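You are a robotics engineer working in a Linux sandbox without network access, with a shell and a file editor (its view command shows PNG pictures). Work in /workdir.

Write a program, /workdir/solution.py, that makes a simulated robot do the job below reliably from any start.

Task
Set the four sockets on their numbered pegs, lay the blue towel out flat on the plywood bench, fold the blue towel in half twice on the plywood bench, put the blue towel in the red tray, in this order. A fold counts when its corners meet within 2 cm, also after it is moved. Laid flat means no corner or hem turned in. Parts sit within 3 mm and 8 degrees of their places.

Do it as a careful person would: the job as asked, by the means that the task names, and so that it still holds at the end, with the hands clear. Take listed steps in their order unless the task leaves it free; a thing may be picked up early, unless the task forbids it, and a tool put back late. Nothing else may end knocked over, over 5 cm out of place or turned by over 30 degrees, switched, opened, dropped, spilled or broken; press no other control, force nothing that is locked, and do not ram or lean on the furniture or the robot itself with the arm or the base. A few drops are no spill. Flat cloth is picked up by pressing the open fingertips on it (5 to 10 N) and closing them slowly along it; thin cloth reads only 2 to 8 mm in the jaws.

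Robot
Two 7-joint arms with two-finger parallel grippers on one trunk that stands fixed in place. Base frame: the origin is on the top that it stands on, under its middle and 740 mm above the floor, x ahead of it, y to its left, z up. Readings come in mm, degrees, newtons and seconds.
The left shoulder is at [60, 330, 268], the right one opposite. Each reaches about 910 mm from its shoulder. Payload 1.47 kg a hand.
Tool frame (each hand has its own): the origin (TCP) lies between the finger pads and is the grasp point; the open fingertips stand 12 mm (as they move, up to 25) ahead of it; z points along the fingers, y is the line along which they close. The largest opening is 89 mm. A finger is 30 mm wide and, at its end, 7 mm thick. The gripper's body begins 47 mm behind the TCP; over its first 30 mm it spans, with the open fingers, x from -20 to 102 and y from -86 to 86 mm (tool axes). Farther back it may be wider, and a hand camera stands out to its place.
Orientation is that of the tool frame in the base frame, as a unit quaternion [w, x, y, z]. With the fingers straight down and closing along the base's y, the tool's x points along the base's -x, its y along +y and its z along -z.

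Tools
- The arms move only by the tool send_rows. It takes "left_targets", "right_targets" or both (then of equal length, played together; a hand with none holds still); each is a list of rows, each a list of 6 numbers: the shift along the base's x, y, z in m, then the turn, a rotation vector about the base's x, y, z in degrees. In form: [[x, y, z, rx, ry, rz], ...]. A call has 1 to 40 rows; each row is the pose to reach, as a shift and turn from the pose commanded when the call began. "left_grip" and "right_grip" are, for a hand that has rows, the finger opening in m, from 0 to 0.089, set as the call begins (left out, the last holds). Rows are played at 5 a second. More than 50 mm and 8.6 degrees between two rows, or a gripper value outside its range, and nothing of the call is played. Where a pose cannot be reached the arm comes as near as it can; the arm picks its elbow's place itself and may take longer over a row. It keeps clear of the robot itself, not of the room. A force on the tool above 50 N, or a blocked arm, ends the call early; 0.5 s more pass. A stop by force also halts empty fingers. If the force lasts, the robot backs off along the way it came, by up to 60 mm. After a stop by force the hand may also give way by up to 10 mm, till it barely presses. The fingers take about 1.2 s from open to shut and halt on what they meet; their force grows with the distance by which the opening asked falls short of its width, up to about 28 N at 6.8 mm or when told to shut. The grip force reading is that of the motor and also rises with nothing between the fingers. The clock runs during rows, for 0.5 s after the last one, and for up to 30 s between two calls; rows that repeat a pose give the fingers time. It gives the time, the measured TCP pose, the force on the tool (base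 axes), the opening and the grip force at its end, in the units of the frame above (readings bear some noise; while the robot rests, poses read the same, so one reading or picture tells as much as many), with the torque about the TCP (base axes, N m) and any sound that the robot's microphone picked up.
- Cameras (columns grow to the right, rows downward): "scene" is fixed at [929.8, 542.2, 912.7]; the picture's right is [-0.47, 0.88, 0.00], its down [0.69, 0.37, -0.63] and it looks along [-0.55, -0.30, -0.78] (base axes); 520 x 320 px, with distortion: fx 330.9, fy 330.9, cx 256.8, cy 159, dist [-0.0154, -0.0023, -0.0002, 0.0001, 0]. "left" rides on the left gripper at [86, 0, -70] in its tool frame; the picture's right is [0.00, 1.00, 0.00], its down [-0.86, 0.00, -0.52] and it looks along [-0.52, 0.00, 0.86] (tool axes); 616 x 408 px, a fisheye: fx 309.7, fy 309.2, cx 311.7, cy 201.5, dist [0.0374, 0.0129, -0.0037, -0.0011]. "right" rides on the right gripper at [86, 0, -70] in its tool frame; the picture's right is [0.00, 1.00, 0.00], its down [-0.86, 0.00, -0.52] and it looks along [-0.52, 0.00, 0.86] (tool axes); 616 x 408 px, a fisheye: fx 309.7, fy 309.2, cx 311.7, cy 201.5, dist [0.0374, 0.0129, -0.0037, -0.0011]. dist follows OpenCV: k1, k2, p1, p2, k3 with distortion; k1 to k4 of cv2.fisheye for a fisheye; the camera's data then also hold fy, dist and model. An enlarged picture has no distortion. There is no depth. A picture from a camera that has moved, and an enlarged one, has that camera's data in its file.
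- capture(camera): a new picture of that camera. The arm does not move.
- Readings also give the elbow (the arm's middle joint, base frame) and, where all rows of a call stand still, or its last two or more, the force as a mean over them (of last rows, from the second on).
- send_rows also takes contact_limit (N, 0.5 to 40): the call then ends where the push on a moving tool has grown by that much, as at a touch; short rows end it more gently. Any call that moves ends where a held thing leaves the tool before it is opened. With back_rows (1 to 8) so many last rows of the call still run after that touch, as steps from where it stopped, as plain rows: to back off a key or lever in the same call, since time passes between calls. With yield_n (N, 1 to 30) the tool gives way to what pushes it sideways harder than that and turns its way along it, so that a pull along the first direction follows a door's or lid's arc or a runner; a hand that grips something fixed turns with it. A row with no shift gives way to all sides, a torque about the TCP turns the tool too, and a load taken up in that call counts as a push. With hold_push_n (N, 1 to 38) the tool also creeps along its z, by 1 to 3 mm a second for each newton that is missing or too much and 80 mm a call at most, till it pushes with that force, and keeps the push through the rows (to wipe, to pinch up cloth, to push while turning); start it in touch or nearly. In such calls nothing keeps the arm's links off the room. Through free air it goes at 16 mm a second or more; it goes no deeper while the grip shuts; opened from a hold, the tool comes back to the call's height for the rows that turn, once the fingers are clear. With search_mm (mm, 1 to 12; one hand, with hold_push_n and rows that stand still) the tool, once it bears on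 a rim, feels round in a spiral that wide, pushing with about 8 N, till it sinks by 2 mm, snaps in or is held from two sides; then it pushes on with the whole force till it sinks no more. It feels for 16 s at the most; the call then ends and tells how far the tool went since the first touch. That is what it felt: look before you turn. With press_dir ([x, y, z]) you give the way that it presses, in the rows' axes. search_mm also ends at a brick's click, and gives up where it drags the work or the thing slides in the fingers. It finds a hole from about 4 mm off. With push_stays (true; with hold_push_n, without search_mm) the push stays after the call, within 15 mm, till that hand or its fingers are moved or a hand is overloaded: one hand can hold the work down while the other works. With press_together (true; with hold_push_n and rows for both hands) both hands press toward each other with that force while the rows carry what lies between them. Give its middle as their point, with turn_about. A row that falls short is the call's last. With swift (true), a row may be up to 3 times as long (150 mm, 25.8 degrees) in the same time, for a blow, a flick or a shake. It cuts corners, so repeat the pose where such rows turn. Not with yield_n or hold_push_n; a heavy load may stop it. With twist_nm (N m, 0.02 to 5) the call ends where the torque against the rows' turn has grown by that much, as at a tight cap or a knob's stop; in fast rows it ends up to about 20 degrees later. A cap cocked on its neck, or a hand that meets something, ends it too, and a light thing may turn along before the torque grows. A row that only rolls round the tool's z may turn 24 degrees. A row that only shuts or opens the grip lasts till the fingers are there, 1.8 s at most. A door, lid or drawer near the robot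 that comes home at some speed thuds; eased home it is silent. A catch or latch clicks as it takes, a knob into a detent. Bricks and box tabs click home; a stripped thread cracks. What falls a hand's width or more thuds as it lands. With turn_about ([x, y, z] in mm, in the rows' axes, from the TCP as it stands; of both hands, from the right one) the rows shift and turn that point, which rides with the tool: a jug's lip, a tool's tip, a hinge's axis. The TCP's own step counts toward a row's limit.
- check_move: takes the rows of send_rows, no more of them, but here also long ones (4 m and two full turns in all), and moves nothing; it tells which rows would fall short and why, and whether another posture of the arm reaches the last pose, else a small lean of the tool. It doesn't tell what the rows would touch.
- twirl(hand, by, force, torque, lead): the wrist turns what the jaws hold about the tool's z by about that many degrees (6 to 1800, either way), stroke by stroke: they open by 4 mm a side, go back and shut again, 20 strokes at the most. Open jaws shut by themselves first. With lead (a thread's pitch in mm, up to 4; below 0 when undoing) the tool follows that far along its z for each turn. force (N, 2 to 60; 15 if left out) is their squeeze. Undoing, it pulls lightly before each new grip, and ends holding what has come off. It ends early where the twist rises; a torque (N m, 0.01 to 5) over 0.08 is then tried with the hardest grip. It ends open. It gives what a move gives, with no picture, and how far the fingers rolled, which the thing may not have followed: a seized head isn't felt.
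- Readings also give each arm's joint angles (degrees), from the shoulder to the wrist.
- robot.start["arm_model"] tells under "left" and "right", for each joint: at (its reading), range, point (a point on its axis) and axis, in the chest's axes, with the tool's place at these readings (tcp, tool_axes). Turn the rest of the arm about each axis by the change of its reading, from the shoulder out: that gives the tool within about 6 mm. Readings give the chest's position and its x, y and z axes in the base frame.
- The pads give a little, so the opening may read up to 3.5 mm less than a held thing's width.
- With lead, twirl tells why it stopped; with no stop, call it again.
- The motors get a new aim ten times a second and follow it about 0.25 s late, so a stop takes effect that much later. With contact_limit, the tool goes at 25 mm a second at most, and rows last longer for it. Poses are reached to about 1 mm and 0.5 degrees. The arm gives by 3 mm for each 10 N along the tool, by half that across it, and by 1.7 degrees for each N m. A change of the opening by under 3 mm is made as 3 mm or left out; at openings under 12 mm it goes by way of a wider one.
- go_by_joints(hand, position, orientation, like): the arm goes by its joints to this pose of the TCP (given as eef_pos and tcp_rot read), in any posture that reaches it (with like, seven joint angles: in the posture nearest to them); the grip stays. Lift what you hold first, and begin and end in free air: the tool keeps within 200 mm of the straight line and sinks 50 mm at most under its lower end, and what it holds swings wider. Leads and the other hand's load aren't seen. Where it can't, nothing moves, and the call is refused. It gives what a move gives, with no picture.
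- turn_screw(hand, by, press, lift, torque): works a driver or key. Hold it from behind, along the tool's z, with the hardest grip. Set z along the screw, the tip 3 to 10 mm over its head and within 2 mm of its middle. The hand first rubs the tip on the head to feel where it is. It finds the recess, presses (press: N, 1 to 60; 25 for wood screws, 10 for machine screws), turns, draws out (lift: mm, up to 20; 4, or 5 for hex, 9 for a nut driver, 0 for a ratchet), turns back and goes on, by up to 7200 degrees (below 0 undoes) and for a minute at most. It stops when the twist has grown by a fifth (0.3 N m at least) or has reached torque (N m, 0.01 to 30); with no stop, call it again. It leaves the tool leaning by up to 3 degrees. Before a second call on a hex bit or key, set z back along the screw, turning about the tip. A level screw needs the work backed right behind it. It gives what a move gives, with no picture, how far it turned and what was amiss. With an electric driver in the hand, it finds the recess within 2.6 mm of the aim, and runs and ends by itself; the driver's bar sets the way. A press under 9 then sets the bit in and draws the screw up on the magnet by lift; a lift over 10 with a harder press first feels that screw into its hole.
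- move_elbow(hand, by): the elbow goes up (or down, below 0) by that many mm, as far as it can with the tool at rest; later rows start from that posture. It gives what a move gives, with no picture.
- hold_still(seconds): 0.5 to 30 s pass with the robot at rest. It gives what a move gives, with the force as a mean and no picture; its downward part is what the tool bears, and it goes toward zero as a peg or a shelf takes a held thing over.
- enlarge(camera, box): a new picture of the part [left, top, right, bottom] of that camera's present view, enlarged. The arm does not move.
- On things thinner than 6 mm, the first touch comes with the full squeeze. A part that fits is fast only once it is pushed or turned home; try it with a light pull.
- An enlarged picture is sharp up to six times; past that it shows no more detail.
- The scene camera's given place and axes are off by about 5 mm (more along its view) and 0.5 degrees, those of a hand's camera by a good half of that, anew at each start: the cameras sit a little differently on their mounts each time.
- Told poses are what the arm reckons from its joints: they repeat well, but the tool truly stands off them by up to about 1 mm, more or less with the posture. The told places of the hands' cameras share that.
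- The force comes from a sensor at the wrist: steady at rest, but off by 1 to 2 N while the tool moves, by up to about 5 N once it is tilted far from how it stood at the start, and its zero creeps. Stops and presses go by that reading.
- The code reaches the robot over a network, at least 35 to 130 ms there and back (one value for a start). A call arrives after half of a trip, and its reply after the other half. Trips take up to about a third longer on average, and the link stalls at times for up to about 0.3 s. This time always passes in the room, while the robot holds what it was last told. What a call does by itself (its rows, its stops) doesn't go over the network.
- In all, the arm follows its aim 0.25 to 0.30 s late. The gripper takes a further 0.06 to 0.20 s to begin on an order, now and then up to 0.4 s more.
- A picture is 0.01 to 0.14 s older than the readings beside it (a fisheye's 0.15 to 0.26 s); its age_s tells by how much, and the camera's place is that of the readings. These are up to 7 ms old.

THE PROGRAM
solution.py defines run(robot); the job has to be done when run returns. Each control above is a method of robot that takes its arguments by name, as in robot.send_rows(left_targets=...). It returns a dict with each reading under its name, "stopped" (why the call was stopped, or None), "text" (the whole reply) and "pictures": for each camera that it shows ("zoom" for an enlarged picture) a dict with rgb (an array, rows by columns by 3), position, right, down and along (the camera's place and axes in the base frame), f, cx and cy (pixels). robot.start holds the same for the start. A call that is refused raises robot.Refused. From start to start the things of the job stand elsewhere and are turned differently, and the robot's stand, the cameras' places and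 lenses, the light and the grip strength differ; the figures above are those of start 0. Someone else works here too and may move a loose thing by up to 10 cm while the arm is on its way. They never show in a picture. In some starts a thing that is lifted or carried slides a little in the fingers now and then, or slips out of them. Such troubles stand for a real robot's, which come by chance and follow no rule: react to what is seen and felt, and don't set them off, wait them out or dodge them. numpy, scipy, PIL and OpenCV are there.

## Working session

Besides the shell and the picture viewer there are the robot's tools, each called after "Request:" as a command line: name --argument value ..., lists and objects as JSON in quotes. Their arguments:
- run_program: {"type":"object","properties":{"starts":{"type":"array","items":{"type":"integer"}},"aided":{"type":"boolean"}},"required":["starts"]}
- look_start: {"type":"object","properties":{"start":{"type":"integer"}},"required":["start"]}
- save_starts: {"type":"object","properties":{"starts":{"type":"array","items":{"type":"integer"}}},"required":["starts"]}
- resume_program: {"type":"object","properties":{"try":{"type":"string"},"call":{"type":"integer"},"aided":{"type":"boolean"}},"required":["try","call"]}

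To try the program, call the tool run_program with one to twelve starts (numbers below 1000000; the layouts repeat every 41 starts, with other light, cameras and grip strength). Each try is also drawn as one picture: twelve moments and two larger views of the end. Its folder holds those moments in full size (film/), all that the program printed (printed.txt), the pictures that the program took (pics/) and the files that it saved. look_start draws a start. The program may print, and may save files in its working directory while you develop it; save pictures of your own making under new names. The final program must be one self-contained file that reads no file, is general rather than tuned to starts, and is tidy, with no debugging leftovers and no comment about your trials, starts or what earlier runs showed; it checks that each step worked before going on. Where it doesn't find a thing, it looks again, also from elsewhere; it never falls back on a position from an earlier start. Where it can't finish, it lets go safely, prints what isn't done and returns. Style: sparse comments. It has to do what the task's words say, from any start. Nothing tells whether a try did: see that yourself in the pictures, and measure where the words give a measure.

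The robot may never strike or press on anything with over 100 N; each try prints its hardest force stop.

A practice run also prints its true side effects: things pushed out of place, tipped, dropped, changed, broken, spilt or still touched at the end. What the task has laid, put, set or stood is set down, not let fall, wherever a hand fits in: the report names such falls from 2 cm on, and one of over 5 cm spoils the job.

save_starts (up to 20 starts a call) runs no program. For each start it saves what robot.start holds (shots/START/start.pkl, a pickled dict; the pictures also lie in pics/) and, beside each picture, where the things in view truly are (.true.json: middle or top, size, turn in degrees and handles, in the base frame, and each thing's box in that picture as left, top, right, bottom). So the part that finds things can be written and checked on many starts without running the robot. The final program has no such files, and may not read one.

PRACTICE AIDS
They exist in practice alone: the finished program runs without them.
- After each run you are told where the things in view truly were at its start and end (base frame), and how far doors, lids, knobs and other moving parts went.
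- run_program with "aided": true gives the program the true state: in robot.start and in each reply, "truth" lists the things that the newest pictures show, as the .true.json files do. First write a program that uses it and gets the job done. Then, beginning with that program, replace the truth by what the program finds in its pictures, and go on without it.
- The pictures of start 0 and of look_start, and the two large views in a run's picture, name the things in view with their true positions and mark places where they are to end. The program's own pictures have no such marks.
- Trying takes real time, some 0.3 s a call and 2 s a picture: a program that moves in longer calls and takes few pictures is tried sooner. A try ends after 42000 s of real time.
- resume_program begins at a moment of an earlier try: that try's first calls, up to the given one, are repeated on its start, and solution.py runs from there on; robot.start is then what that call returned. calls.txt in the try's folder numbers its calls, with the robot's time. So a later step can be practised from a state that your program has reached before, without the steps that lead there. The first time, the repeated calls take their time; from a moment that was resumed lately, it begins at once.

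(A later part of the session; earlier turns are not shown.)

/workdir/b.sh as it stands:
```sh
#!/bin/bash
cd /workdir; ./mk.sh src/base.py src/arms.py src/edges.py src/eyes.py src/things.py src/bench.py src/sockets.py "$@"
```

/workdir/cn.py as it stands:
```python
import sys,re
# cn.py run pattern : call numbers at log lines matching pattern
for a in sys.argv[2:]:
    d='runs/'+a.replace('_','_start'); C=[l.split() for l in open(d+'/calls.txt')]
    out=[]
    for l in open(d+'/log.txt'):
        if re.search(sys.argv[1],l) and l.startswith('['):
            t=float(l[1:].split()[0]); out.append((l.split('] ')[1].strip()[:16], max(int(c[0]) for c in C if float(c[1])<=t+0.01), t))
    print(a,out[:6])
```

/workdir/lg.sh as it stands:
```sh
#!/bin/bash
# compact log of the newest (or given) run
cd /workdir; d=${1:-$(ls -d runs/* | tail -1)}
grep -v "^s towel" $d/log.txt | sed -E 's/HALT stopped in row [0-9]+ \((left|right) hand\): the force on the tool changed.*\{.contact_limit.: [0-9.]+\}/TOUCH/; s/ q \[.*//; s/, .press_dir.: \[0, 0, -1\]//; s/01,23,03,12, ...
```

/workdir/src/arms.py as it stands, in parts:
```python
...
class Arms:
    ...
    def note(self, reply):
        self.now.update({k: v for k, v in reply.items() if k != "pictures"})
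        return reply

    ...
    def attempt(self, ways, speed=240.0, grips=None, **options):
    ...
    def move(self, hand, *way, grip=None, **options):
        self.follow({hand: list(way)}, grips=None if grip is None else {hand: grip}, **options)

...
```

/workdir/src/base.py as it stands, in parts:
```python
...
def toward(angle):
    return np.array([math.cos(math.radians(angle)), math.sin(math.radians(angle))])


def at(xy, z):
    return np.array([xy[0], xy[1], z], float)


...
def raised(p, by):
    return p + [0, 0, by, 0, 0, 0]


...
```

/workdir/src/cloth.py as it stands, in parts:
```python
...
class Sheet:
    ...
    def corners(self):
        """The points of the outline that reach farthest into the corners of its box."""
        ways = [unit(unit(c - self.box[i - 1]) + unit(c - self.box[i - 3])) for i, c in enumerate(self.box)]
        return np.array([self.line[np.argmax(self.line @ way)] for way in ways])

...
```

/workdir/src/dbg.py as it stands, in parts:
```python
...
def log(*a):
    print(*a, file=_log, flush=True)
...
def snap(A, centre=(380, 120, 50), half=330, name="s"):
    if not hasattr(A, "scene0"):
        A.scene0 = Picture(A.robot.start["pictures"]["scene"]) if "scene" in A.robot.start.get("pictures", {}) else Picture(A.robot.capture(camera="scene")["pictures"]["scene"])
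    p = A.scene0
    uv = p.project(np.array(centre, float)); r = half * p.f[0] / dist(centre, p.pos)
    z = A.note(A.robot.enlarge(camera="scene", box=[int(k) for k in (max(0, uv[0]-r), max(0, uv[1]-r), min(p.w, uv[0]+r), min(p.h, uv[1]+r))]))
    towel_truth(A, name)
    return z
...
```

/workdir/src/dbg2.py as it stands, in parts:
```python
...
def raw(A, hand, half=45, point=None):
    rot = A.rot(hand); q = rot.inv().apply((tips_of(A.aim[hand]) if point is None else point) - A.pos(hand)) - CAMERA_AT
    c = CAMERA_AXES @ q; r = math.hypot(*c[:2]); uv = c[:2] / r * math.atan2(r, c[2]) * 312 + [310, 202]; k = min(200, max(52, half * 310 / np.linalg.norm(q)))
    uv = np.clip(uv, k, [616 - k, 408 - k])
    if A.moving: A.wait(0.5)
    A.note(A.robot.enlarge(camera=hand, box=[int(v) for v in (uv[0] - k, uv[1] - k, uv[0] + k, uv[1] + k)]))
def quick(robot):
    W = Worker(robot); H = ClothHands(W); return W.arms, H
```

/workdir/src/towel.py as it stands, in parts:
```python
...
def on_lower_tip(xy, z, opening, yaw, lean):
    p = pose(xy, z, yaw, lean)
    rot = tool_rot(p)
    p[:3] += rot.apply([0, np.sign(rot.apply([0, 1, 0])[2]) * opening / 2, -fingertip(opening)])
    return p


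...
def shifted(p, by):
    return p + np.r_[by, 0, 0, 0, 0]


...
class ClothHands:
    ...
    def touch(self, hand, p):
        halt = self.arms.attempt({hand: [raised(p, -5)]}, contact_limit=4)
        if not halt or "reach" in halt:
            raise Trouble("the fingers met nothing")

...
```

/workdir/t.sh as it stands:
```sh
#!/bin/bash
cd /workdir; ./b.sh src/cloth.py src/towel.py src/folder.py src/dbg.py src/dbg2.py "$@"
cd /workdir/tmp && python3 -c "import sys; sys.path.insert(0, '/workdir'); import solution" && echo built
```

View /workdir/tmp/m.png

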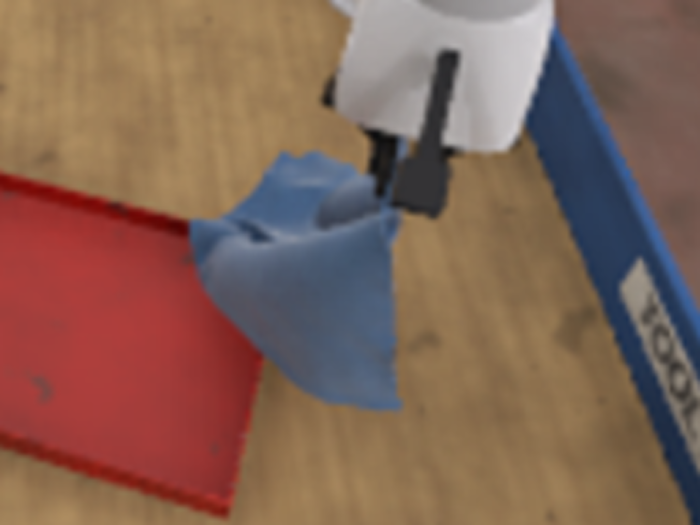

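```bash
cd /workdir && ls -lt --time-style=+%d-%H:%M exp | awk '{print $6,$7,$5}' | tr '\n' ';'; echo; ls -ltd --time-style=+%d-%H:%M runs/0[2-5]* | awk '{print $6,$7}' | awk -F_ '!s[substr($1,length($1)-2)]++' | tr '\n' ';'; grep -l -i -E "slide|drag|push" exp/*.py | tr '\n' ' '; head -40 sim/cl.py
```

```text
  ;03-21:45 e42.py 221;03-21:45 e64.py 714;03-21:45 e51.py 495;03-21:36 e71.py 1372;03-20:07 e70.py 742;03-15:01 full.py 335;03-15:01 e65.py 599;03-12:56 e63.py 1571;03-12:13 q.py 615;03-11:59 p.py 126;03-11:59 e62.py 3354;03-11:39 e60.py 1749;03-11:25 e61.py 1202;03-09:58 e30.py 1372;03-09:46 g1.py 1666;03-07:37 e52.py 1023;03-07:25 e50.py 2334;03-05:47 e48.py 1397;03-03:39 e47.py 1891;03-03:31 e46.py 1230;03-01:46 e45.py 692;03-00:18 e44.py 3200;02-23:02 e43.py 1065;02-22:30 e41.py 1112;02-21:10 e40.py 802;02-07:14 e39.py 1158;02-07:11 e38.py 2964;02-07:06 e37.py 2710;02-06:57 e36.py 3873;02-06:29 e35.py 1960;02-06:25 e34.py 216;02-06:12 e33.py 986;02-05:52 e32.py 1901;02-05:34 e31.py 564;02-04:07 e27.py 129;02-04:03 e26.py 1232;02-03:50 e25.py 144;02-03:35 e24.py 1327;02-03:23 e23.py 1373;02-03:15 e22.py 127;02-02:52 e21.py 350;02-02:33 e20.py 200;02-02:26 e18.py 1064;02-02:18 e17.py 1071;02-02:12 e16.py 1071;02-02:08 e15.py 930;02-00:54 e14.py 1477;02-00:54 prim.py 3708;02-00:32 e13.py 1600;02-00:04 e12.py 837;01-23:16 e11.py 185;01-23:13 e10.py 369;01-23:05 e9.py 642;01-22:48 e8.py 1973;01-22:45 e7.py 672;01-22:41 e6.py 746;01-22:36 e5.py 1243;01-22:32 e4.py 1236;01-22:24 e3.py 1832;01-22:21 e2.py 1154;
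03-05:33 runs/058_start0;03-05:33 runs/059_start0;03-05:33 runs/054_start0;03-05:33 runs/057_start0;03-05:33 runs/055_start0;03-05:33 runs/056_start0;03-05:32 runs/053_start0;03-05:32 runs/052_start0;03-05:32 runs/051_start21;03-05:32 runs/045_start17;03-05:32 runs/043_start17;03-05:32 runs/046_start17;03-05:32 runs/050_start17;03-05:32 runs/049_start17;03-05:32 runs/048_start17;03-05:32 runs/044_start17;03-05:32 runs/047_start17;03-05:32 runs/039_start17;03-05:32 runs/040_start17;03-05:32 runs/041_start17;03-05:32 runs/042_start17;03-05:32 runs/037_start0;03-05:32 runs/038_start17;03-05:32 runs/035_start0;03-05:32 runs/036_start0;03-05:32 runs/034_start17;03-05:32 runs/032_start17;03-05:32 runs/033_start17;03-05:31 runs/029_start21;03-05:31 runs/031_start17;03-05:31 runs/030_start17;03-05:31 runs/027_start17;03-05:31 runs/025_start17;03-05:31 runs/028_start17;03-05:31 runs/026_start17;03-05:31 runs/022_start24;03-05:31 runs/024_start17;03-05:31 runs/023_start17;03-05:31 runs/021_start1;03-05:31 runs/020_start2;exp/e14.py exp/e17.py exp/e23.py exp/e24.py exp/e3.py exp/e31.py exp/e37.py exp/e41.py exp/e44.py exp/e46.py exp/e47.py exp/e61.py exp/e8.py exp/g1.py exp/prim.py import mujoco, numpy as np, time, cv2
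from scipy.spatial.transform import Rotation as R
NX,NY=23,15
def make(young=3e4, thick=1.2e-3, mass=0.04, dt=0.002, extra="", selfc="auto"):
    xml=f"""<mujoco><option timestep="{dt}" solver="CG" iterations="40" tolerance="1e-6" integrator="implicitfast" viscosity="0.0" jacobian="sparse"/><size memory="200M"/>
    <worldbody><geom type="plane" size="2 2 .1" friction="0.6"/>
    <flexcomp name="c" type="grid" count="{NX} {NY} 1" spacing="{.45/(NX-1)} {.292/(NY-1)} .02" pos="0 0 0.002" radius="0.0018" mass="{mass}" dim="2">
    <edge equality="true" solref="0.005 1" solimp="0.95 0.99 0.001"/><elasticity young="{young}" poisson="0" thickness="{thick}" elastic2d="bend" damping="0"/>
    <contact selfcollide="{selfc}" condim="3" friction="0.8" solref="0.006 1" solimp="0.9 0.99 0.001"/></flexcomp>{extra}
    </worldbody></mujoco>"""
    m=mujoco.MjModel.from_xml_string(xml); m.dof_damping[:]=mass/NX/NY*3
    return m,mujoco.MjData(m)
if __name__=="__main__":
    m,d=make(); t=time.time()
    for i in range(200): mujoco.mj_step(m,d)
    print(time.time()-t, d.ncon, d.nefc, m.nv)
class Sim:
    def __init__(s,**k):
        s.m,s.d=make(**k); mujoco.mj_forward(s.m,s.d); s.X0=s.d.flexvert_xpos.copy(); s.n=len(s.X0)
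        s.uv=(s.X0[:,:2]-s.X0[:,:2].min(0))*1000; s.tri=s.m.flex_elem.reshape(-1,3); s.grips={}
        s.C=[int(np.argmin(np.linalg.norm(s.uv-c,axis=1))) for c in ((0,0),(450,0),(450,292),(0,292))]
    @property
    def X(s): return (s.X0+s.d.qpos[:3*s.n].reshape(-1,3))*1000
    def setX(s,X): s.d.qpos[:3*s.n]=(X/1000-s.X0).ravel(); s.d.qvel[:]=0
    def grip(s,name,uv,r):
        ids=np.flatnonzero(np.linalg.norm(s.uv-uv,axis=1)<r); p=s.X[ids].mean(0)
        s.grips[name]=dict(ids=ids,loc=s.X[ids]-p,p=p,r=R.identity()); s.m.dof_armature[:3*s.n].reshape(-1,3)[ids]=10; return p
    def free(s,name): s.m.dof_armature[:3*s.n].reshape(-1,3)[s.grips.pop(name)['ids']]=0
    def go(s,T,each=None,**goal):
        dt=s.m.opt.timestep; N=int(T/dt); st={k:(g['p'],g['r']) for k,g in s.grips.items()}
        for i in range(N):
            u=(i+1)/N; u=u*u*(3-2*u); X=s.X
            for k,g in s.grips.items():
                if k in goal:
                    p,r=goal[k]; g['p']=st[k][0]+u*(np.array(p)-st[k][0]); g['r']=R.from_rotvec(u*(r*st[k][1].inv()).as_rotvec())*st[k][1]
                s.d.qvel[:3*s.n].reshape(-1,3)[g['ids']]=(g['p']+g['r'].apply(g['loc'])-X[g['ids']])/1000/dt*0.5
            if each: each(u)
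            mujoco.mj_step(s.m,s.d)
    def view(s,az,el=0,c=None,size=(200,400),scale=0.65,X=None):
        X=s.X if X is None else X; c=(X.min(0)+X.max(0))/2 if c is None else c
```

```bash
cd /workdir && cat exp/e31.py exp/e32.py exp/e33.py exp/e35.py; for r in 038 039 040 041 042; do echo == $r; G="T \[|: 0\}|STEP" TAIL=14 W=150 ./lg.sh runs/${r}_start17; done
```

```text
def run(robot):
    W = Worker(robot); A = W.arms; H = ClothHands(W)
    middle, angle, span = H.line(); turns = H.turns(); n = across(toward(angle))
    hang, drag = 134, 40
    end = middle + 100 * n
    steps = H.descent(hang, drag) + [(-30, 7), (-60, 7)]
    for back, z in steps:
        A.follow(H.abreast([(end - back * n, angle, span - 3, z)], turns), speed=110)
        snap(A, at(end - (back / 2 + 90) * n + 60 * toward(angle), 40), 135); gaps(A, f"{back:.0f} {z:.0f}")
    H.holding = set(HANDS); H.release(); snap(A, at(end - 30 * n, 0), 150); gaps(A)
def close(F, hand, half=45):
    A = F.arms; return F.eyes.zoom(hand, tips_of(A.aim[hand]), half)
def run(robot):
    F = start_towel(robot); A = F.arms; H = F.hands; SNAP[0] = False
    s = F.look(); C = s.corners()           # 0-1 long (292)
    best = None
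    opts = []
    for a, b, a2, b2 in ((C[0], C[3], C[1], C[2]), (C[1], C[2], C[0], C[3])):
        n = unit(a2 + b2 - a - b); e = unit(b - a)
        def spot(c, d, n=n):
            return Spot(c + 15 * n + 17 * d, heading(n), lambda seen: seen.tip_near(c, 30).xy + 15 * n + 17 * d, layers=4, thinnest=1.0)
        for cost, g in H.pairings(spot(a, e), spot(b, -e)):
            if all(abs(p[4:]).sum() < 1 for p, _ in g.values()):
                cost += sum(H.toil(h, shifted(p, 235 * n)) - 2 * toward(p[3]) @ unit(sp.xy - (a + b) / 2) for h, (p, sp) in g.items())
                opts.append((cost, g))
    opts = [o for o in opts if o[0] < 1e9]; log("opts", sorted(round(o[0], 1) for o in opts))
    H.take(opts)
    start = {h: A.aim[h].copy() for h in HANDS}; T = {h: tips_of(start[h])[:2] for h in HANDS}
    n = across(unit(T["left"] - T["right"])); n *= np.sign(n @ (s.middle - T["left"]))
    for h in HANDS: close(F, h)
    def st(t, z, lean): return {h: [on_tips(T[h] + t * n, z, start[h][3], -lean * n)] for h in HANDS}
    L = 292 - 2 * 34 - 4
    for u, z, lean in ((0.1, 45, 0), (0.28, 85, 0), (0.5, 100, LEAN / 2), (0.72, 80, LEAN), (0.9, 40, LEAN), (1, 10, LEAN)):
        A.follow(st(u * L, z, lean), speed=110)
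        if u in (0.5, 1):
            for h in HANDS: close(F, h)
            gaps(A, f"u{u}")
    H.holding = set(); A.grip(HANDS, 26)
    for h in HANDS: close(F, h)
    gaps(A, "open")
    A.follow(st(L + 55, 8 + LEAN / 5, LEAN), speed=50)
    for h in HANDS: close(F, h)
    gaps(A, "swept")
    A.follow(st(L + 55, 60, 0), speed=100)
    for h in HANDS: close(F, h, 70)
    F.creases = [n, n]; F.look()
def close(F, hand, half=45):
    A = F.arms; return F.eyes.zoom(hand, tips_of(A.aim[hand]), half)
def run(robot):
    F = start_towel(robot); A = F.arms; H = F.hands; SNAP[0] = False
    s = F.look(); C = corners(A)[:, :2]
    tips = [s.tip_near(C[k], 30) for k in (2, 3)]
    H.take(H.pairings(*[Spot.on(s, t.xy + d * t.inward, heading(t.inward) + 90) for t, d in zip(tips, (22, 30))]))
    for h in HANDS: close(F, h)
    body = np.sign(across(toward(H.line()[1])) @ (s.middle - tips[0].xy))
    H.hoist(310, 440); snap(A, at(H.line()[0], 200), 280)
    for h in HANDS: close(F, h)
    rel = H.release
    def release():
        for h in HANDS: close(F, h)
        A.grip(HANDS, 30)
        for h in HANDS: close(F, h)
        H.holding = set(); A.follow({h: [raised(A.aim[h], 40)] for h in HANDS})
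        for h in HANDS: close(F, h, 70)
    H.release = release
    F.lay([(225, -16), (225, 278), (-225, 278), (-225, -16)], 70, lambda place, side: 999 * (side == body))
    F.look()
def scoop2(A, jobs):
    """jobs: hand -> (edge point, inward, outward camera direction, bite)"""
    P, O = {}, {}
    for h, (xy, n, cam, bite) in jobs.items():
        O[h] = bite + 7; yaw = A.easy_yaw(h, xy, heading(cam))
        P[h] = on_tips(xy + (bite - O[h] / 2) * n, 0, yaw, LEAN * n)
        A.move(h, *A.way(h, raised(P[h], 16), 90), grip=O[h])
        A.attempt({h: [raised(P[h], -5)]}, contact_limit=4)
        P[h] = raised(A.aim[h], -2)
    A.follow({h: [P[h]] for h in jobs})
    steps = 5
    for k in range(1, steps + 1):
        o = {h: 0 if k == steps else O[h] + (12 - O[h]) * k / (steps - 1) for h in jobs}
        A.send({h: [raised(shifted(P[h], (O[h] - max(o[h], 6)) / 2 * jobs[h][1]), fingertip(o[h]) - fingertip(O[h]))] for h in jobs}, o)
    ws = {h: [A.width(h)] for h in jobs}
    for h in jobs: raw(A, h)
    for k in range(3):
        jam = [h for h in jobs if A.width(h) > 5.8]
        if not jam: break
        A.grip(jam, 20); A.grip(jam, 0)
        for h in jam: ws[h].append(A.width(h))
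    base = {h: A.aim[h].copy() for h in jobs}
    A.follow({h: [raised(shifted(base[h], 25 * jobs[h][1]), 45)] for h in jobs}, speed=100)
    for h in jobs: raw(A, h, 60); log("RES", h, jobs[h][3], ws[h], A.width(h))
    gaps(A, "RES")
    A.follow({h: [raised(base[h], 3)] for h in jobs}, speed=100)
    A.grip(list(jobs), 26)
    A.follow({h: [raised(shifted(base[h], -(jobs[h][3] + 16) * jobs[h][1]), 1.5), raised(shifted(base[h], -(jobs[h][3] + 16) * jobs[h][1]), 70)] for h in jobs}, speed=70)
def run(robot):
    A, H = quick(robot)
    for h in HANDS: A.withdraw(h, 120)
    A.note(robot.capture(camera="scene")); C = corners(A)[:, :2]
    K = {"left": C[2:].mean(0), "right": C[:2].mean(0)}
    n = unit(K["right"] - K["left"]); N = {"left": n, "right": -n}; e = across(n); e *= -np.sign(e[0])   # e: toward the crease
    for s, b in TRIALS:
        scoop2(A, {h: (K[h] + s * e, N[h], -e, b[i]) for i, h in enumerate(HANDS)})
== 038
 T [[150, -224, 1], [193, 215, 1], [475, 198, 1], [438, -248, 13]] 0.98 16.0 [441, 448, 289, 283, 533, 524]
 {'left': 0} {'hold_push_n': 7} l t 271.7 [189.3 -8. 26.1] [-5. -0. 0.] F [-0.2 1.6 6.9] w 2.8 5.0
 {'right': 0} {'hold_push_n': 7} r t 282.8 [428.2 -25.7 26.3] [-4. 0. -0.] F [-1.2 -0.6 8.6] w 2.5 9.2
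 T [[218, 145, 4], [227, 148, 1], [479, 9, 1], [475, 6, 1]] 0.51 14.0 [10, 5, 292, 288, 294, 286]
 {'left': 0} {'hold_push_n': 7} l t 327.4 [340.4 61.4 30.7] [ 60. -12. -21.] F [-0.5 -0.1 5.5] w 3.1 6.1
 {'right': 0} {'hold_push_n': 7} r t 338.4 [254.4 -93.1 26.9] [60. 0. 0.] F [ 0.5 -0.7 5.2] w 3.1 4.5
 T [[334, -79, 1], [430, 33, 10], [453, 45, 1], [479, -99, 1]] 0.3 41.0 [148, 146, 146, 27, 172, 141]
== 039
 {'left': 0} {'hold_push_n': 7} l t 326.2 [239.3 114.1 27.4] [-119. 0. -0.] F [-0.3 0.7 8.8] w 3.6 26.7
 {'left': 0} {'hold_push_n': 10} l t 338.4 [425.3 35.4 27.5] [-119. 0. -0.] F [ 1.3 -1.1 8.9] w 2.8 27.0
 {'left': 0} {'hold_push_n': 7} l t 351.0 [257.5 135.7 27.9] [-119. -0. 0.] F [1. 0.7 6.2] w 11.2 27.1
 {'left': 0} {'hold_push_n': 10} l t 366.3 [419. 63.4 27.5] [-119. 0. 0.] F [ 1.5 0.6 10.1] w 5.3 6.0
 {'left': 0} {'hold_push_n': 14} l t 378.0 [269.8 144.7 27.6] [-119. 0. -0.] F [ 1.6 1. 15.2] w 8.4 26.6
 {'left': 0} {'hold_push_n': 10} l t 391.9 [423.2 60.1 27.8] [-29. 0. -0.] F [ 0.3 2.2 11. ] w 10.1 23.6
 {'left': 0} {'hold_push_n': 7} l t 404.0 [246. 152.4 28.2] [-29. -0. -1.] F [-1. 1.1 8.6] w 1.7 27.1
 {'left': 0} {'hold_push_n': 10} l t 418.2 [411.7 74.4 28.4] [-119. 1. 0.] F [-1.7 0.3 9.5] w 5.3 17.4
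 {'left': 0} {'hold_push_n': 10} l t 430.1 [304.2 165.7 30.6] [-118. -0. -0.] F [ 0.2 -0.7 8.8] w 2.5 26.9
 {'left': 0} {'hold_push_n': 5} l t 441.8 [395.6 86. 29.6] [-119. 0. 0.] F [1.1 0.6 5.3] w 12.0 25.5
== 040
 {'right': 0} {'hold_push_n': 7} r t 317.3 [338.2 59.1 27.3] [62. 1. -0.] F [-0.6 -0.8 7.9] w 3.1 26.8
 {'right': 0} {'hold_push_n': 7} r t 335.1 [190.9 50.2 28.5] [150. 0. -0.] F [ 0.2 -0.5 5.9] w 2.5 9.1
 {'left': 0} {'hold_push_n': 7} l t 359.4 [407.4 -69.4 27.6] [-29. -0. -0.] F [-0.6 1. 7.3] w 2.5 26.9
 {'right': 0} {'hold_push_n': 7} r t 384.0 [428.4 9.2 27.4] [62. -0. 0.] F [ 1. -0.1 5.5] w 2.8 8.3
 {'right': 0} {'hold_push_n': 7} r t 400.7 [246.2 107. 27.6] [61. -0. -0.] F [0.2 0. 6.3] w 3.9 6.0
== 041
 {'right': 0} {'hold_push_n': 10} r t 320.5 [337.4 56.4 27.4] [62. 0. -0.] F [0. 0.5 9.3] w 3.9 6.3
 {'right': 0} {'hold_push_n': 10} r t 339.5 [193.4 49.6 27.6] [150. 0. 0.] F [ 1. -0.5 9.5] w 3.6 8.2
 {'left': 0} {'hold_push_n': 10} l t 364.2 [405. -67.3 27.6] [-29. 0. -0.] F [0.3 0.9 9. ] w 5.3 16.4
 {'right': 0} {'hold_push_n': 10} r t 389.7 [426. 5.2 27.2] [62. -0. 0.] F [-0.2 -0.4 9.4] w 2.8 8.6
 {'right': 0} {'hold_push_n': 10} r t 407.2 [246.7 102.2 27.1] [62. -0. 0.] F [ 1.9 -1. 10.1] w 2.8 12.4
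== 042
 T [[218, 145, 4], [227, 148, 1], [479, 9, 1], [475, 6, 1]] 0.51 14.0 [10, 5, 292, 288, 294, 286]
 {'right': 0} {'hold_push_n': 10} r t 352.9 [249.3 -99.5 29. ] [61. 6. 10.] F [1.1 0.5 5. ] w 3.9 26.8
 {'left': 0} {'hold_push_n': 10} l t 361.0 [337.7 57.7 29.6] [ 60. -6. -11.] F [0.1 0. 8.9] w 6.4 21.7
 {'left': 0} {'hold_push_n': 10} l t 372.4 [338.4 55. 29.5] [ 60. -5. -10.] F [ 0.7 0.3 10.3] w 5.9 18.6
 {'left': 0} {'hold_push_n': 10} l t 384.7 [337.3 51.9 30.7] [ 61. -6. -11.] F [ 0.3 -1.2 9.9] w 4.5 26.5
```

```bash
cd /workdir && cat > exp/e72.py <<'E'
def rel(A, tag, half=150):
    C0 = corners(A); snap(A, (*(C0.mean(0)[:2] + [-10, 60]), 0), half); C = corners(A)
    log("   REL", tag, C.mean(0).round(), (C - C.mean(0)).round().astype(int).tolist(), spatial.distance.pdist(C).round())
def run(robot):
    A, H = quick(robot); W = H.worker; h = "right"
    A.note(robot.capture(camera="scene")); rel(A, "start")
    c = np.array([289., -77]); n = toward(118)
    xy = c - 10 * n; p = on_lower_tip(xy, 0, 0, 28, (0., 0.)); p[2] = 16
    A.move(h, raised(p, 120), raised(p, 22), grip=80); H.touch(h, p)
    p = A.aim[h].copy()
    for by, turn, f in (((0, 0), 17, 4), (80 * toward(45), 0, 4), (80 * toward(45), 0, 2), (60 * toward(45), 0, 7), (45 * toward(-45), 0, 4)):
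        q = shifted(A.aim[h], by); q[3] += turn
        A.attempt({h: [q]}, speed=50, hold_push_n=f, press_dir=[0, 0, -1]); rel(A, f"{f}")
    A.move(h, raised(A.aim[h], 150)); rel(A, "up"); raw(A, h, 200, at(A.aim[h], 0))
E
./t.sh exp/e72.py; python3 cn.py "STEP stow" 111_3; grep -n "" runs/111_start3/calls.txt | sed -n '325,335p'
```

```text
built
111_3 [('STEP stow', 328, 474.1)]
325:325 470.4 s go_by_joints
326:326 470.5 s check_move
327:327 473.0 s send_rows
328:328 474.1 s hold_still
329:329 474.2 s capture
330:330 478.9 s send_rows
331:331 479.0 s check_move
332:332 482.6 s send_rows
333:333 483.7 s hold_still
334:334 483.8 s capture
335:335 484.7 s check_move
```

```bash
cd /workdir && ls && wc -l src/*.py && cat exp/e72.py && cat t.sh mk.sh
```

```text
__pycache__
b.sh
cn.py
ed.py
exp
last.sh
lg.sh
lib.py
log.txt
looks.py
mk.sh
old
pics
runs
shots
show.sh
sim
solution.py
src
start0
sum.py
t.sh
t_col.py
t_fing.py
t_fk.py
t_geo.py
t_lay.py
t_rail.py
t_sock.py
t_x.py
tmp
tools.py
v.sh
z.sh
   263 src/arms.py
   171 src/base.py
    93 src/bench.py
   244 src/cloth.py
    89 src/dbg.py
    63 src/dbg2.py
    38 src/edges.py
    84 src/eyes.py
   310 src/folder.py
    13 src/main.py
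   395 src/sockets.py
   262 src/things.py
   564 src/towel.py
  2589 total
def rel(A, tag, half=150):
    C0 = corners(A); snap(A, (*(C0.mean(0)[:2] + [-10, 60]), 0), half); C = corners(A)
    log("   REL", tag, C.mean(0).round(), (C - C.mean(0)).round().astype(int).tolist(), spatial.distance.pdist(C).round())
def run(robot):
    A, H = quick(robot); W = H.worker; h = "right"
    A.note(robot.capture(camera="scene")); rel(A, "start")
    c = np.array([289., -77]); n = toward(118)
    xy = c - 10 * n; p = on_lower_tip(xy, 0, 0, 28, (0., 0.)); p[2] = 16
    A.move(h, raised(p, 120), raised(p, 22), grip=80); H.touch(h, p)
    p = A.aim[h].copy()
    for by, turn, f in (((0, 0), 17, 4), (80 * toward(45), 0, 4), (80 * toward(45), 0, 2), (60 * toward(45), 0, 7), (45 * toward(-45), 0, 4)):
        q = shifted(A.aim[h], by); q[3] += turn
        A.attempt({h: [q]}, speed=50, hold_push_n=f, press_dir=[0, 0, -1]); rel(A, f"{f}")
    A.move(h, raised(A.aim[h], 150)); rel(A, "up"); raw(A, h, 200, at(A.aim[h], 0))
#!/bin/bash
cd /workdir; ./b.sh src/cloth.py src/towel.py src/folder.py src/dbg.py src/dbg2.py "$@"
cd /workdir/tmp && python3 -c "import sys; sys.path.insert(0, '/workdir'); import solution" && echo built
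#!/bin/bash
# usage: mk.sh file...  (concatenate into solution.py)
cd /workdir
: > solution.py
for f in "$@"; do cat $f >> solution.py; printf '\n\n' >> solution.py; done
python3 -m py_compile solution.py
```

```bash
cd /workdir && cat src/folder.py
```

```text
SHARE = 0.38


class TowelFolder:
    def __init__(self, worker):
        self.worker, self.arms, self.eyes, self.bench = worker, worker.arms, worker.eyes, worker.bench
        self.hands = ClothHands(worker)
        self.fold_places, self.loose, self.led = [], None, np.zeros(2)
        self.spreads = self.strokes = self.lifts = 0

    def do_all(self):
        self.begin()
        hand, mishaps = None, 0
        for _ in range(30):
            try:
                if hand:
                    self.gather(hand)
                if self.advance(self.look()):
                    return
                hand, mishaps = None, 0
            except Trouble:
                hand, mishaps = self.hands.keep_one(), mishaps + 1
                if not hand or mishaps % 3 == 0:
                    hand = self.hands.let_go()
                if mishaps > 8:
                    break
        raise Trouble("the towel is not " + ("laid out and folded" if self.loose is None else "in the tray"))

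    def advance(self, sheet):
        """Checks how the towel lies and takes the next step; a spoilt fold is undone. Tells whether all is done."""
        fault = sheet.faults().max()
        if sheet.misfit(LONG / 2, SHORT / 2) > 18:
            self.loose = None
        if self.loose is not None:
            if self.tray.gap(sheet.line).max() < 0:
                return True
            self.stow(sheet)
        elif self.lifts < 2 and fault < min(1 + self.strokes / 4, 1.5):
            self.lifts += 1
            self.fold(sheet)
        elif self.strokes < 3 and 1 < fault < 3:
            self.strokes += 1
            self.hands.flatten(Spot.on_corner(sheet, sheet.tip_near(sheet.corners()[sheet.faults().argmax()], 30), 41, SCOOP))
        elif self.spreads < 4 and self.long_hems(sheet):
            self.spread(sheet)
        else:
            self.gather(*self.hands.take(self.first_holds(sheet)))
        return False

    def begin(self):
        bench, pictures = self.bench, self.worker.survey(VIEWS)
        bench.draw(pictures)
        if not bench.tray.any():
            raise Trouble("the tray was not found")
        self.tray = Tray(pictures, bench.grid.xy(np.argwhere(bench.tray).mean(0)[::-1]))
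        self.hands.map_room(self.tray)
        cells = np.argwhere(bench.cloth)[:, ::-1]
        self.near = bench.grid.xy(cells.mean(0)) if len(cells) else self.hands.centre
        self.axis = toward(90)
        self.plan_folds()

    def overhead(self, xy, z):
        arms, free, options = self.arms, [hand for hand in HANDS if hand not in self.hands.holding], []
        for hand, yaw, pitch in itertools.product(free, range(-180, 180, 15), (16, 30, 44)):
            back = 63 + (pitch - 16) * (z + 70) / 55
            p = pitched(xy - back * toward(yaw), z, arms.easy_yaw(hand, xy, yaw), pitch)
            cost = arms.strain(hand, p) + 6 * (toward(yaw) @ self.axis) ** 2 + dist(arms.aim[hand][:2], xy) / 400
            options.append((cost + (pitch - 16) / 3, hand, p))
        for afresh in (False, True):
            for _, hand, p in cheapest(options, 10):
                if other(hand) in free:
                    self.worker.park(other(hand))
                if afresh or arms.astray(hand):
                    self.worker.park(hand)
                way = [arms.here(hand, z=max(arms.aim[hand][2], TRAVEL)), p]
                if arms.possible({hand: way}):
                    arms.move(hand, *way, grip=OPEN)
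                    return self.eyes.look(hand)
        raise Trouble("there is no view of the towel")

    def look(self):
        pictures, xy = [], self.near
        for _ in range(4):
            pictures.append(self.overhead(xy, 400 if self.loose is None else 270))
            sheet = Sheet(self.bench, pictures, self.near)
            self.near, self.axis = sheet.middle, sheet.axis
            if not len(sheet.hidden):
                break
            xy = (sheet.middle + sheet.hidden[len(sheet.hidden) // 2]) / 2
        return sheet

    def lay(self, shape, drag, sides, onward, last=7):
        place = self.hands.lay(self.hands.lay_places(shape, drag, sides, onward, last))
        self.near, self.axis = place.end - np.mean([t for _, t in shape]) * place.n, toward(place.angle)
        return place.n

    def first_holds(self, sheet):
        """Well inside the outline, since a pinch at a tucked edge would crease it for good."""
        hands, middle = self.hands, sheet.line.mean(0)
        radius = np.clip(250 * (sheet.area / LONG / SHORT - 0.3), 0, 130)
        places = [(max(0, 45 - sheet.depth(xy)) / 2 + abs(dist(xy, middle) - radius) / 10
                   + min(hands.awkward(hand, xy) for hand in HANDS) / 4 + hands.cramped(xy, 60), xy)
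                  for xy in Grid(middle, 160, 16).points()[..., :2].reshape(-1, 2) if sheet.depth(xy) > 12]
        for (cost, xy), turn in itertools.product(cheapest(places, 12), (0, 45, -45, 90)):
            yield from hands.singles(HANDS, Spot.anywhere(xy, heading(sheet.axis) + turn), cost + abs(turn) / 90)

    def hold_diagonal(self, hand):
        """From one hold to two opposite corners. Names the hand that caught the second, which is never wound up."""
        hands, opening = self.hands, OPEN
        for _ in range(6):
            hands.catch(hand, opening)
            length = hands.level(hand)
            if hands.holding[hand].corner:
                if length > 465:
                    self.arms.follow(hands.abreast([(hands.spot, 90, length + 3, 316)], hands.turns()))
                    return other(hand)
                opening = 44  # The towel hangs doubled; narrow jaws take one corner of a pair.
            hands.release([hand])
            hand = other(hand)
        raise Trouble("no two corners were found")

    def gather(self, hand):
        """Lays the towel down doubled along a diagonal, and opens it by the long hem of the upper half."""
        hands = self.hands
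        self.loose, self.spreads = None, 0

        def onward(place):
            return hands.awkward(other(hand), place(-110 * self.worker.side(hand), 110))

        for _ in range(6):
            hand = self.hold_diagonal(hand)
            half = hands.line()[2] / 2 + 25
            hem = self.take_peak(other(hand), self.lay([(half, -15), (120, 220), (-120, 220), (-half, -15)], 50, (1, -1), onward))
            if hem:
                return self.lay_open(hem, True)
        raise Trouble("no corner lies open")

    def take_peak(self, hand, n):
        """This hand lets go and takes the far end of the other's long hem, if that lies open."""
        hands, middle = self.hands, self.hands.line()[0]
        kept = tips_of(self.arms.aim[other(hand)])[:2]
        hands.release([hand])
        guess = middle + 110 * unit(middle - kept) - 150 * n
        picture = self.overhead(guess + 30 * n, 260)
        sheet = Sheet(self.bench, [picture], guess, half=300, step=1.0)
        hems = [hem for hem in sheet.hems(10, 48) if 320 < dist(hem.tip.xy, kept) < 470
                and (middle - hem.tip.xy) @ n > 70 and hem.tip.inward @ n > 0.4]
        hem = max(hems, key=lambda hem: hem.along @ unit(kept - middle), default=None)
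        if hem is None or sheet.covered(hem, picture):
            return None
        hands.take(hands.singles([hand], Spot.on_corner(sheet, hem.tip)))
        return hem

    def long_hems(self, sheet):
        """Cost, hem and two holds for each long hem with a sound corner. A hold keeps well off a doubled corner."""
        hems, options = sheet.hems(13, 56), []
        for hem in hems if sheet.area > 0.5 * LONG * SHORT else ():
            twin = next((h for h in hems if h.along @ hem.along < -0.95 and dist(h.tip.xy, hem.place(LONG - 5, 0)) < 30), None)
            if twin:
                cost = (hem.tip.flaw + twin.tip.flaw + abs(dist(hem.tip.xy, twin.tip.xy) - LONG)) / 3
                options.append((cost, hem, Spot.on_corner(sheet, hem.tip), Spot.on_corner(sheet, twin.tip)))
            elif hem.tip.flaw < 10 and 330 < hem.free < 475:
                far = Spot.on_hem(sheet, hem, min(LONG - 100, hem.free - 50))
                options.append((hem.tip.flaw / 3 + 15 + (LONG - hem.free) / 40, hem, Spot.on_corner(sheet, hem.tip), far))
        return options

    def spread(self, sheet):
        """Lays the towel out from near the two ends of a long hem, best not the one that led last time."""
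        hands, ways = self.hands, self.long_hems(sheet)
        self.spreads += 1
        grips = hands.take((cost + more / 2 - 7 * hem.inside @ self.led, grips) for cost, hem, a, b in ways
                           for spots in ((a, b), (b, a)) for more, grips in hands.pairings(*spots))
        hem, far = next((hem, far) for _, hem, _, far in ways if any(far is spot for _, spot in grips.values()))
        self.lay_open(hem, far.corner)

    def lay_open(self, hem, neatly):
        """The held hem leads, so that it is not turned over."""
        hands = self.hands
        side = -np.sign(across(toward(hands.line()[1])) @ hem.inside)
        hands.hoist(310, 440)

        def onward(place):
            return hands.awkward_pair(place(0, -25), place(0, 250)) + hands.awkward_pair(place(190, 235), place(-190, 235)) / 4

        self.led = self.lay([(225, -35), (225, 262), (-225, 262), (-225, -35)], 70, [side], onward, 26 if neatly else 7)
        self.strokes = self.lifts = 0
        if neatly:
            hands.unpinch(self.led)
        else:
            hands.release(HANDS)

    def overhangs(self, ends, inward, step):
        """Cost and landing for the places along this side of the bench where both folds can be made."""
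        arms, hands, edges = self.arms, self.hands, np.linspace(*ends, int(dist(*ends) / step))
        for edge, skew, keeper in itertools.product(edges, (20, -20, 25, -25, 33, -33, 45, -45), HANDS):
            place, hand = Overhang(edge, inward, skew, keeper), other(keeper)
            if abs(place.angle - 90) > 115 or arms.radius(hand, place.near) > 720:
                continue
            hems = np.linspace(place.near, place.far, 7)
            cost = hands.hemmed_in(np.linspace(hems - 90 * place.n, hems + LONG / 2 * place.n, 7), 45).max()
            if cost < 18:
                cost += abs(skew) / 10 + (max(0, abs(place.angle - 90) - 60) / 20) ** 2
                for h, xy in zip((keeper, keeper, hand), place.holds + place.holds[1:]):
                    cost += hands.toil(h, hands.aloft(h, xy, 8, arms.easy_yaw(h, xy, place.angle, 180)))
                if cost < math.inf:
                    yield cost + min((more + hands.worst(hand, [under[1], over[2], over[-1]])
                                      for more, _, under, over in place.taking(arms)), default=math.inf), place

    def find_edge(self, place):
        """How much farther in the bench's edge lies than was thought."""
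        picture = self.overhead(place.edge + 70 * place.inward, 300)
        line = at(place.edge, 0) + np.outer(np.arange(-120, 121, 4), at(across(place.inward), 0))
        points = line + np.arange(-30, 31)[:, None, None] * at(place.inward, 0)
        wood = picture.sample(points, woody(picture).astype(np.float32)).mean(1)
        return (ndimage.gaussian_filter1d(wood, 2, order=1).argmax() - 30) * place.inward

    def plan_folds(self):
        corners = self.bench.corners
        sides = [(ends, unit(corners.mean(0) - ends.mean(0))) for ends in np.stack([corners, np.roll(corners, -1, 0)], 1)]
        for step in (30, 8):
            for _, place in cheapest((option for side in sides for option in self.overhangs(*side, step)), 1):
                ends = place.edge + self.find_edge(place) + np.outer((-60, 60), across(place.inward))
                self.fold_places = cheapest(self.overhangs(ends, place.inward, 8), 50)
            if self.fold_places:
                return
        raise Trouble("there is no room to fold the towel")

    def twist(self, place, turns):
        """The cost to the last joints of folding there, if the hands are turned so against the line between them."""
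        keeper, yaws = place.keeper, {hand: place.angle + turns[hand] for hand in HANDS}
        return sum((abs(yaw - self.arms.azimuth(hand, xy)) / 100) ** 6 for hand, yaw, xy in (
            (keeper, yaws[keeper], place.holds[0]), (keeper, yaws[keeper] - 180 * place.sense, place.holds[1]),
            (other(keeper), yaws[other(keeper)], place.holds[1])))

    def fold_spots(self, sheet, sides):
        """The ends of the line midway between the short hems. The corners themselves may be a little out."""
        shares = np.linspace(0.2, 0.8, 9)
        hems = [[sheet.nearest((1 - s) * a + s * b) for s in shares] for a, b in zip(sides[0], sides[1][::-1])]
        run, first = np.polyfit(shares, np.mean(hems, 0), 1)
        return [Spot.on_side(sheet, ends, xy, way, 90, 19) for ends, xy, way in zip(sides, (first, first + run), (unit(run), -unit(run)))]

    def fold(self, sheet):
        """Lifts the towel by the line across its middle, lays the two halves down together and folds that across."""
        hands, options = self.hands, []
        for sides in itertools.permutations(sheet.corners().reshape(2, 2, 2)):
            spots = self.fold_spots(sheet, sides)
            for cost, grips in cheapest(hands.pairings(*spots), 40):
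                turns = {hand: p[3] - 90 - wrap(spots[1].inward - 90) for hand, (p, _) in grips.items()}
                options.append((cost + min(more + self.twist(place, turns) for more, place in self.fold_places), grips))
        hands.take(options)
        hands.hoist(LONG / 2 + 23, SHORT - 20)
        place = hands.lay((cost + self.twist(place, hands.turns()), place) for cost, place in self.fold_places)
        place.holds = [tips_of(self.arms.aim[hand])[:2] for hand in (place.keeper, other(place.keeper))]
        self.near, self.axis = (place.end + place.far) / 2, place.out
        hands.release([other(place.keeper)])
        self.find_pairs(place)
        hands.turn_over(place)
        self.axis, self.loose = place.n, unit(place.far - place.end)

    def find_pairs(self, place):
        """Where the doubled towel's corners really are; the jutting ones droop."""
        picture = self.overhead(place.near - 80 * place.out + 30 * place.n, 260)
        near, far = (max(Sheet(self.bench, [picture], self.near, z, 330, 1.0).line, key=lambda xy: xy @ (way - place.n))
                     for z, way in ((-20, place.out), (2, -place.out)))
        if dist(near, place.near) > 25 or dist(far, place.far) > 25:
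            raise Trouble("the first fold does not lie true")
        place.near, place.far = near - 6 * place.inward, far - 2 * place.n

    def find_tray(self):
        tray = Tray([self.overhead(self.tray.middle, 380)], self.tray.middle)
        if tray.sure and max(dist(tray.middle, self.tray.middle), 2 * abs(wrap(tray.yaw - self.tray.yaw, 180))) > 10:
            self.tray = tray
            self.hands.map_room(tray)

    def tray_hand(self):
        return min(HANDS, key=lambda hand: self.hands.awkward(hand, self.tray.middle))

    def stow(self, sheet):
        """Takes the packet by the end with the four corners, so that they stay together, and draws it down into the tray."""
        self.find_tray()
        arms, hands, hand = self.arms, self.hands, self.tray_hand()
        corners = sheet.corners()
        k = np.argmax(corners @ self.loose)
        ends = corners[[k, 3 - k]]
        inward = unit(corners.mean(0) - ends.mean(0))
        sense = np.sign((ends[0] - ends[1]) @ across(-inward))
        spot = Spot.on_side(sheet, ends, [1 - SHARE, SHARE] @ ends, inward, 0, BITE - SCOOP / 2, SCOOP)
        hang = LONG / 2 - BITE + 8

        def ways(p):
            """Cost, direction and way points of laying it along the tray, the held end leading."""
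            for n in (toward(self.tray.yaw), -toward(self.tray.yaw)):
                yaw = arms.easy_yaw(hand, self.tray.middle, p[3] + heading(n) - heading(-inward))
                end = self.tray.middle + 70 * n + (0.5 - SHARE) * SHORT / 2 * sense * across(n)
                down = [hands.aloft(hand, end - back * n, z + 6, yaw) for back, z in hands.descent(hang, 40, 4)]
                yield hands.worst(hand, down), n, down

        hands.take((cost + min(way[0] for way in ways(p)), {hand: (p, spot)}) for cost, p in hands.pinches(hand, spot))
        p = arms.aim[hand]
        for _, n, down in cheapest(ways(p)):
            over = [raised(shifted(p, 30 * inward), 100), raised(shifted(p, 120 * inward), hang + 65), raised(down[0], 40)]
            if arms.possible({hand: over + down}):
                arms.move(hand, *over, speed=130)
                arms.wait(1)
                hands.check_hold()
                arms.move(hand, *down, speed=100)
                self.near, self.axis, self.loose = self.tray.middle, n, n + sense * across(n)
                hands.pat_down(hand, [10 * n + (SHARE * SHORT / 2 - 22) * sense * across(n)])
                return
        raise Trouble("the tray is out of reach")
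```

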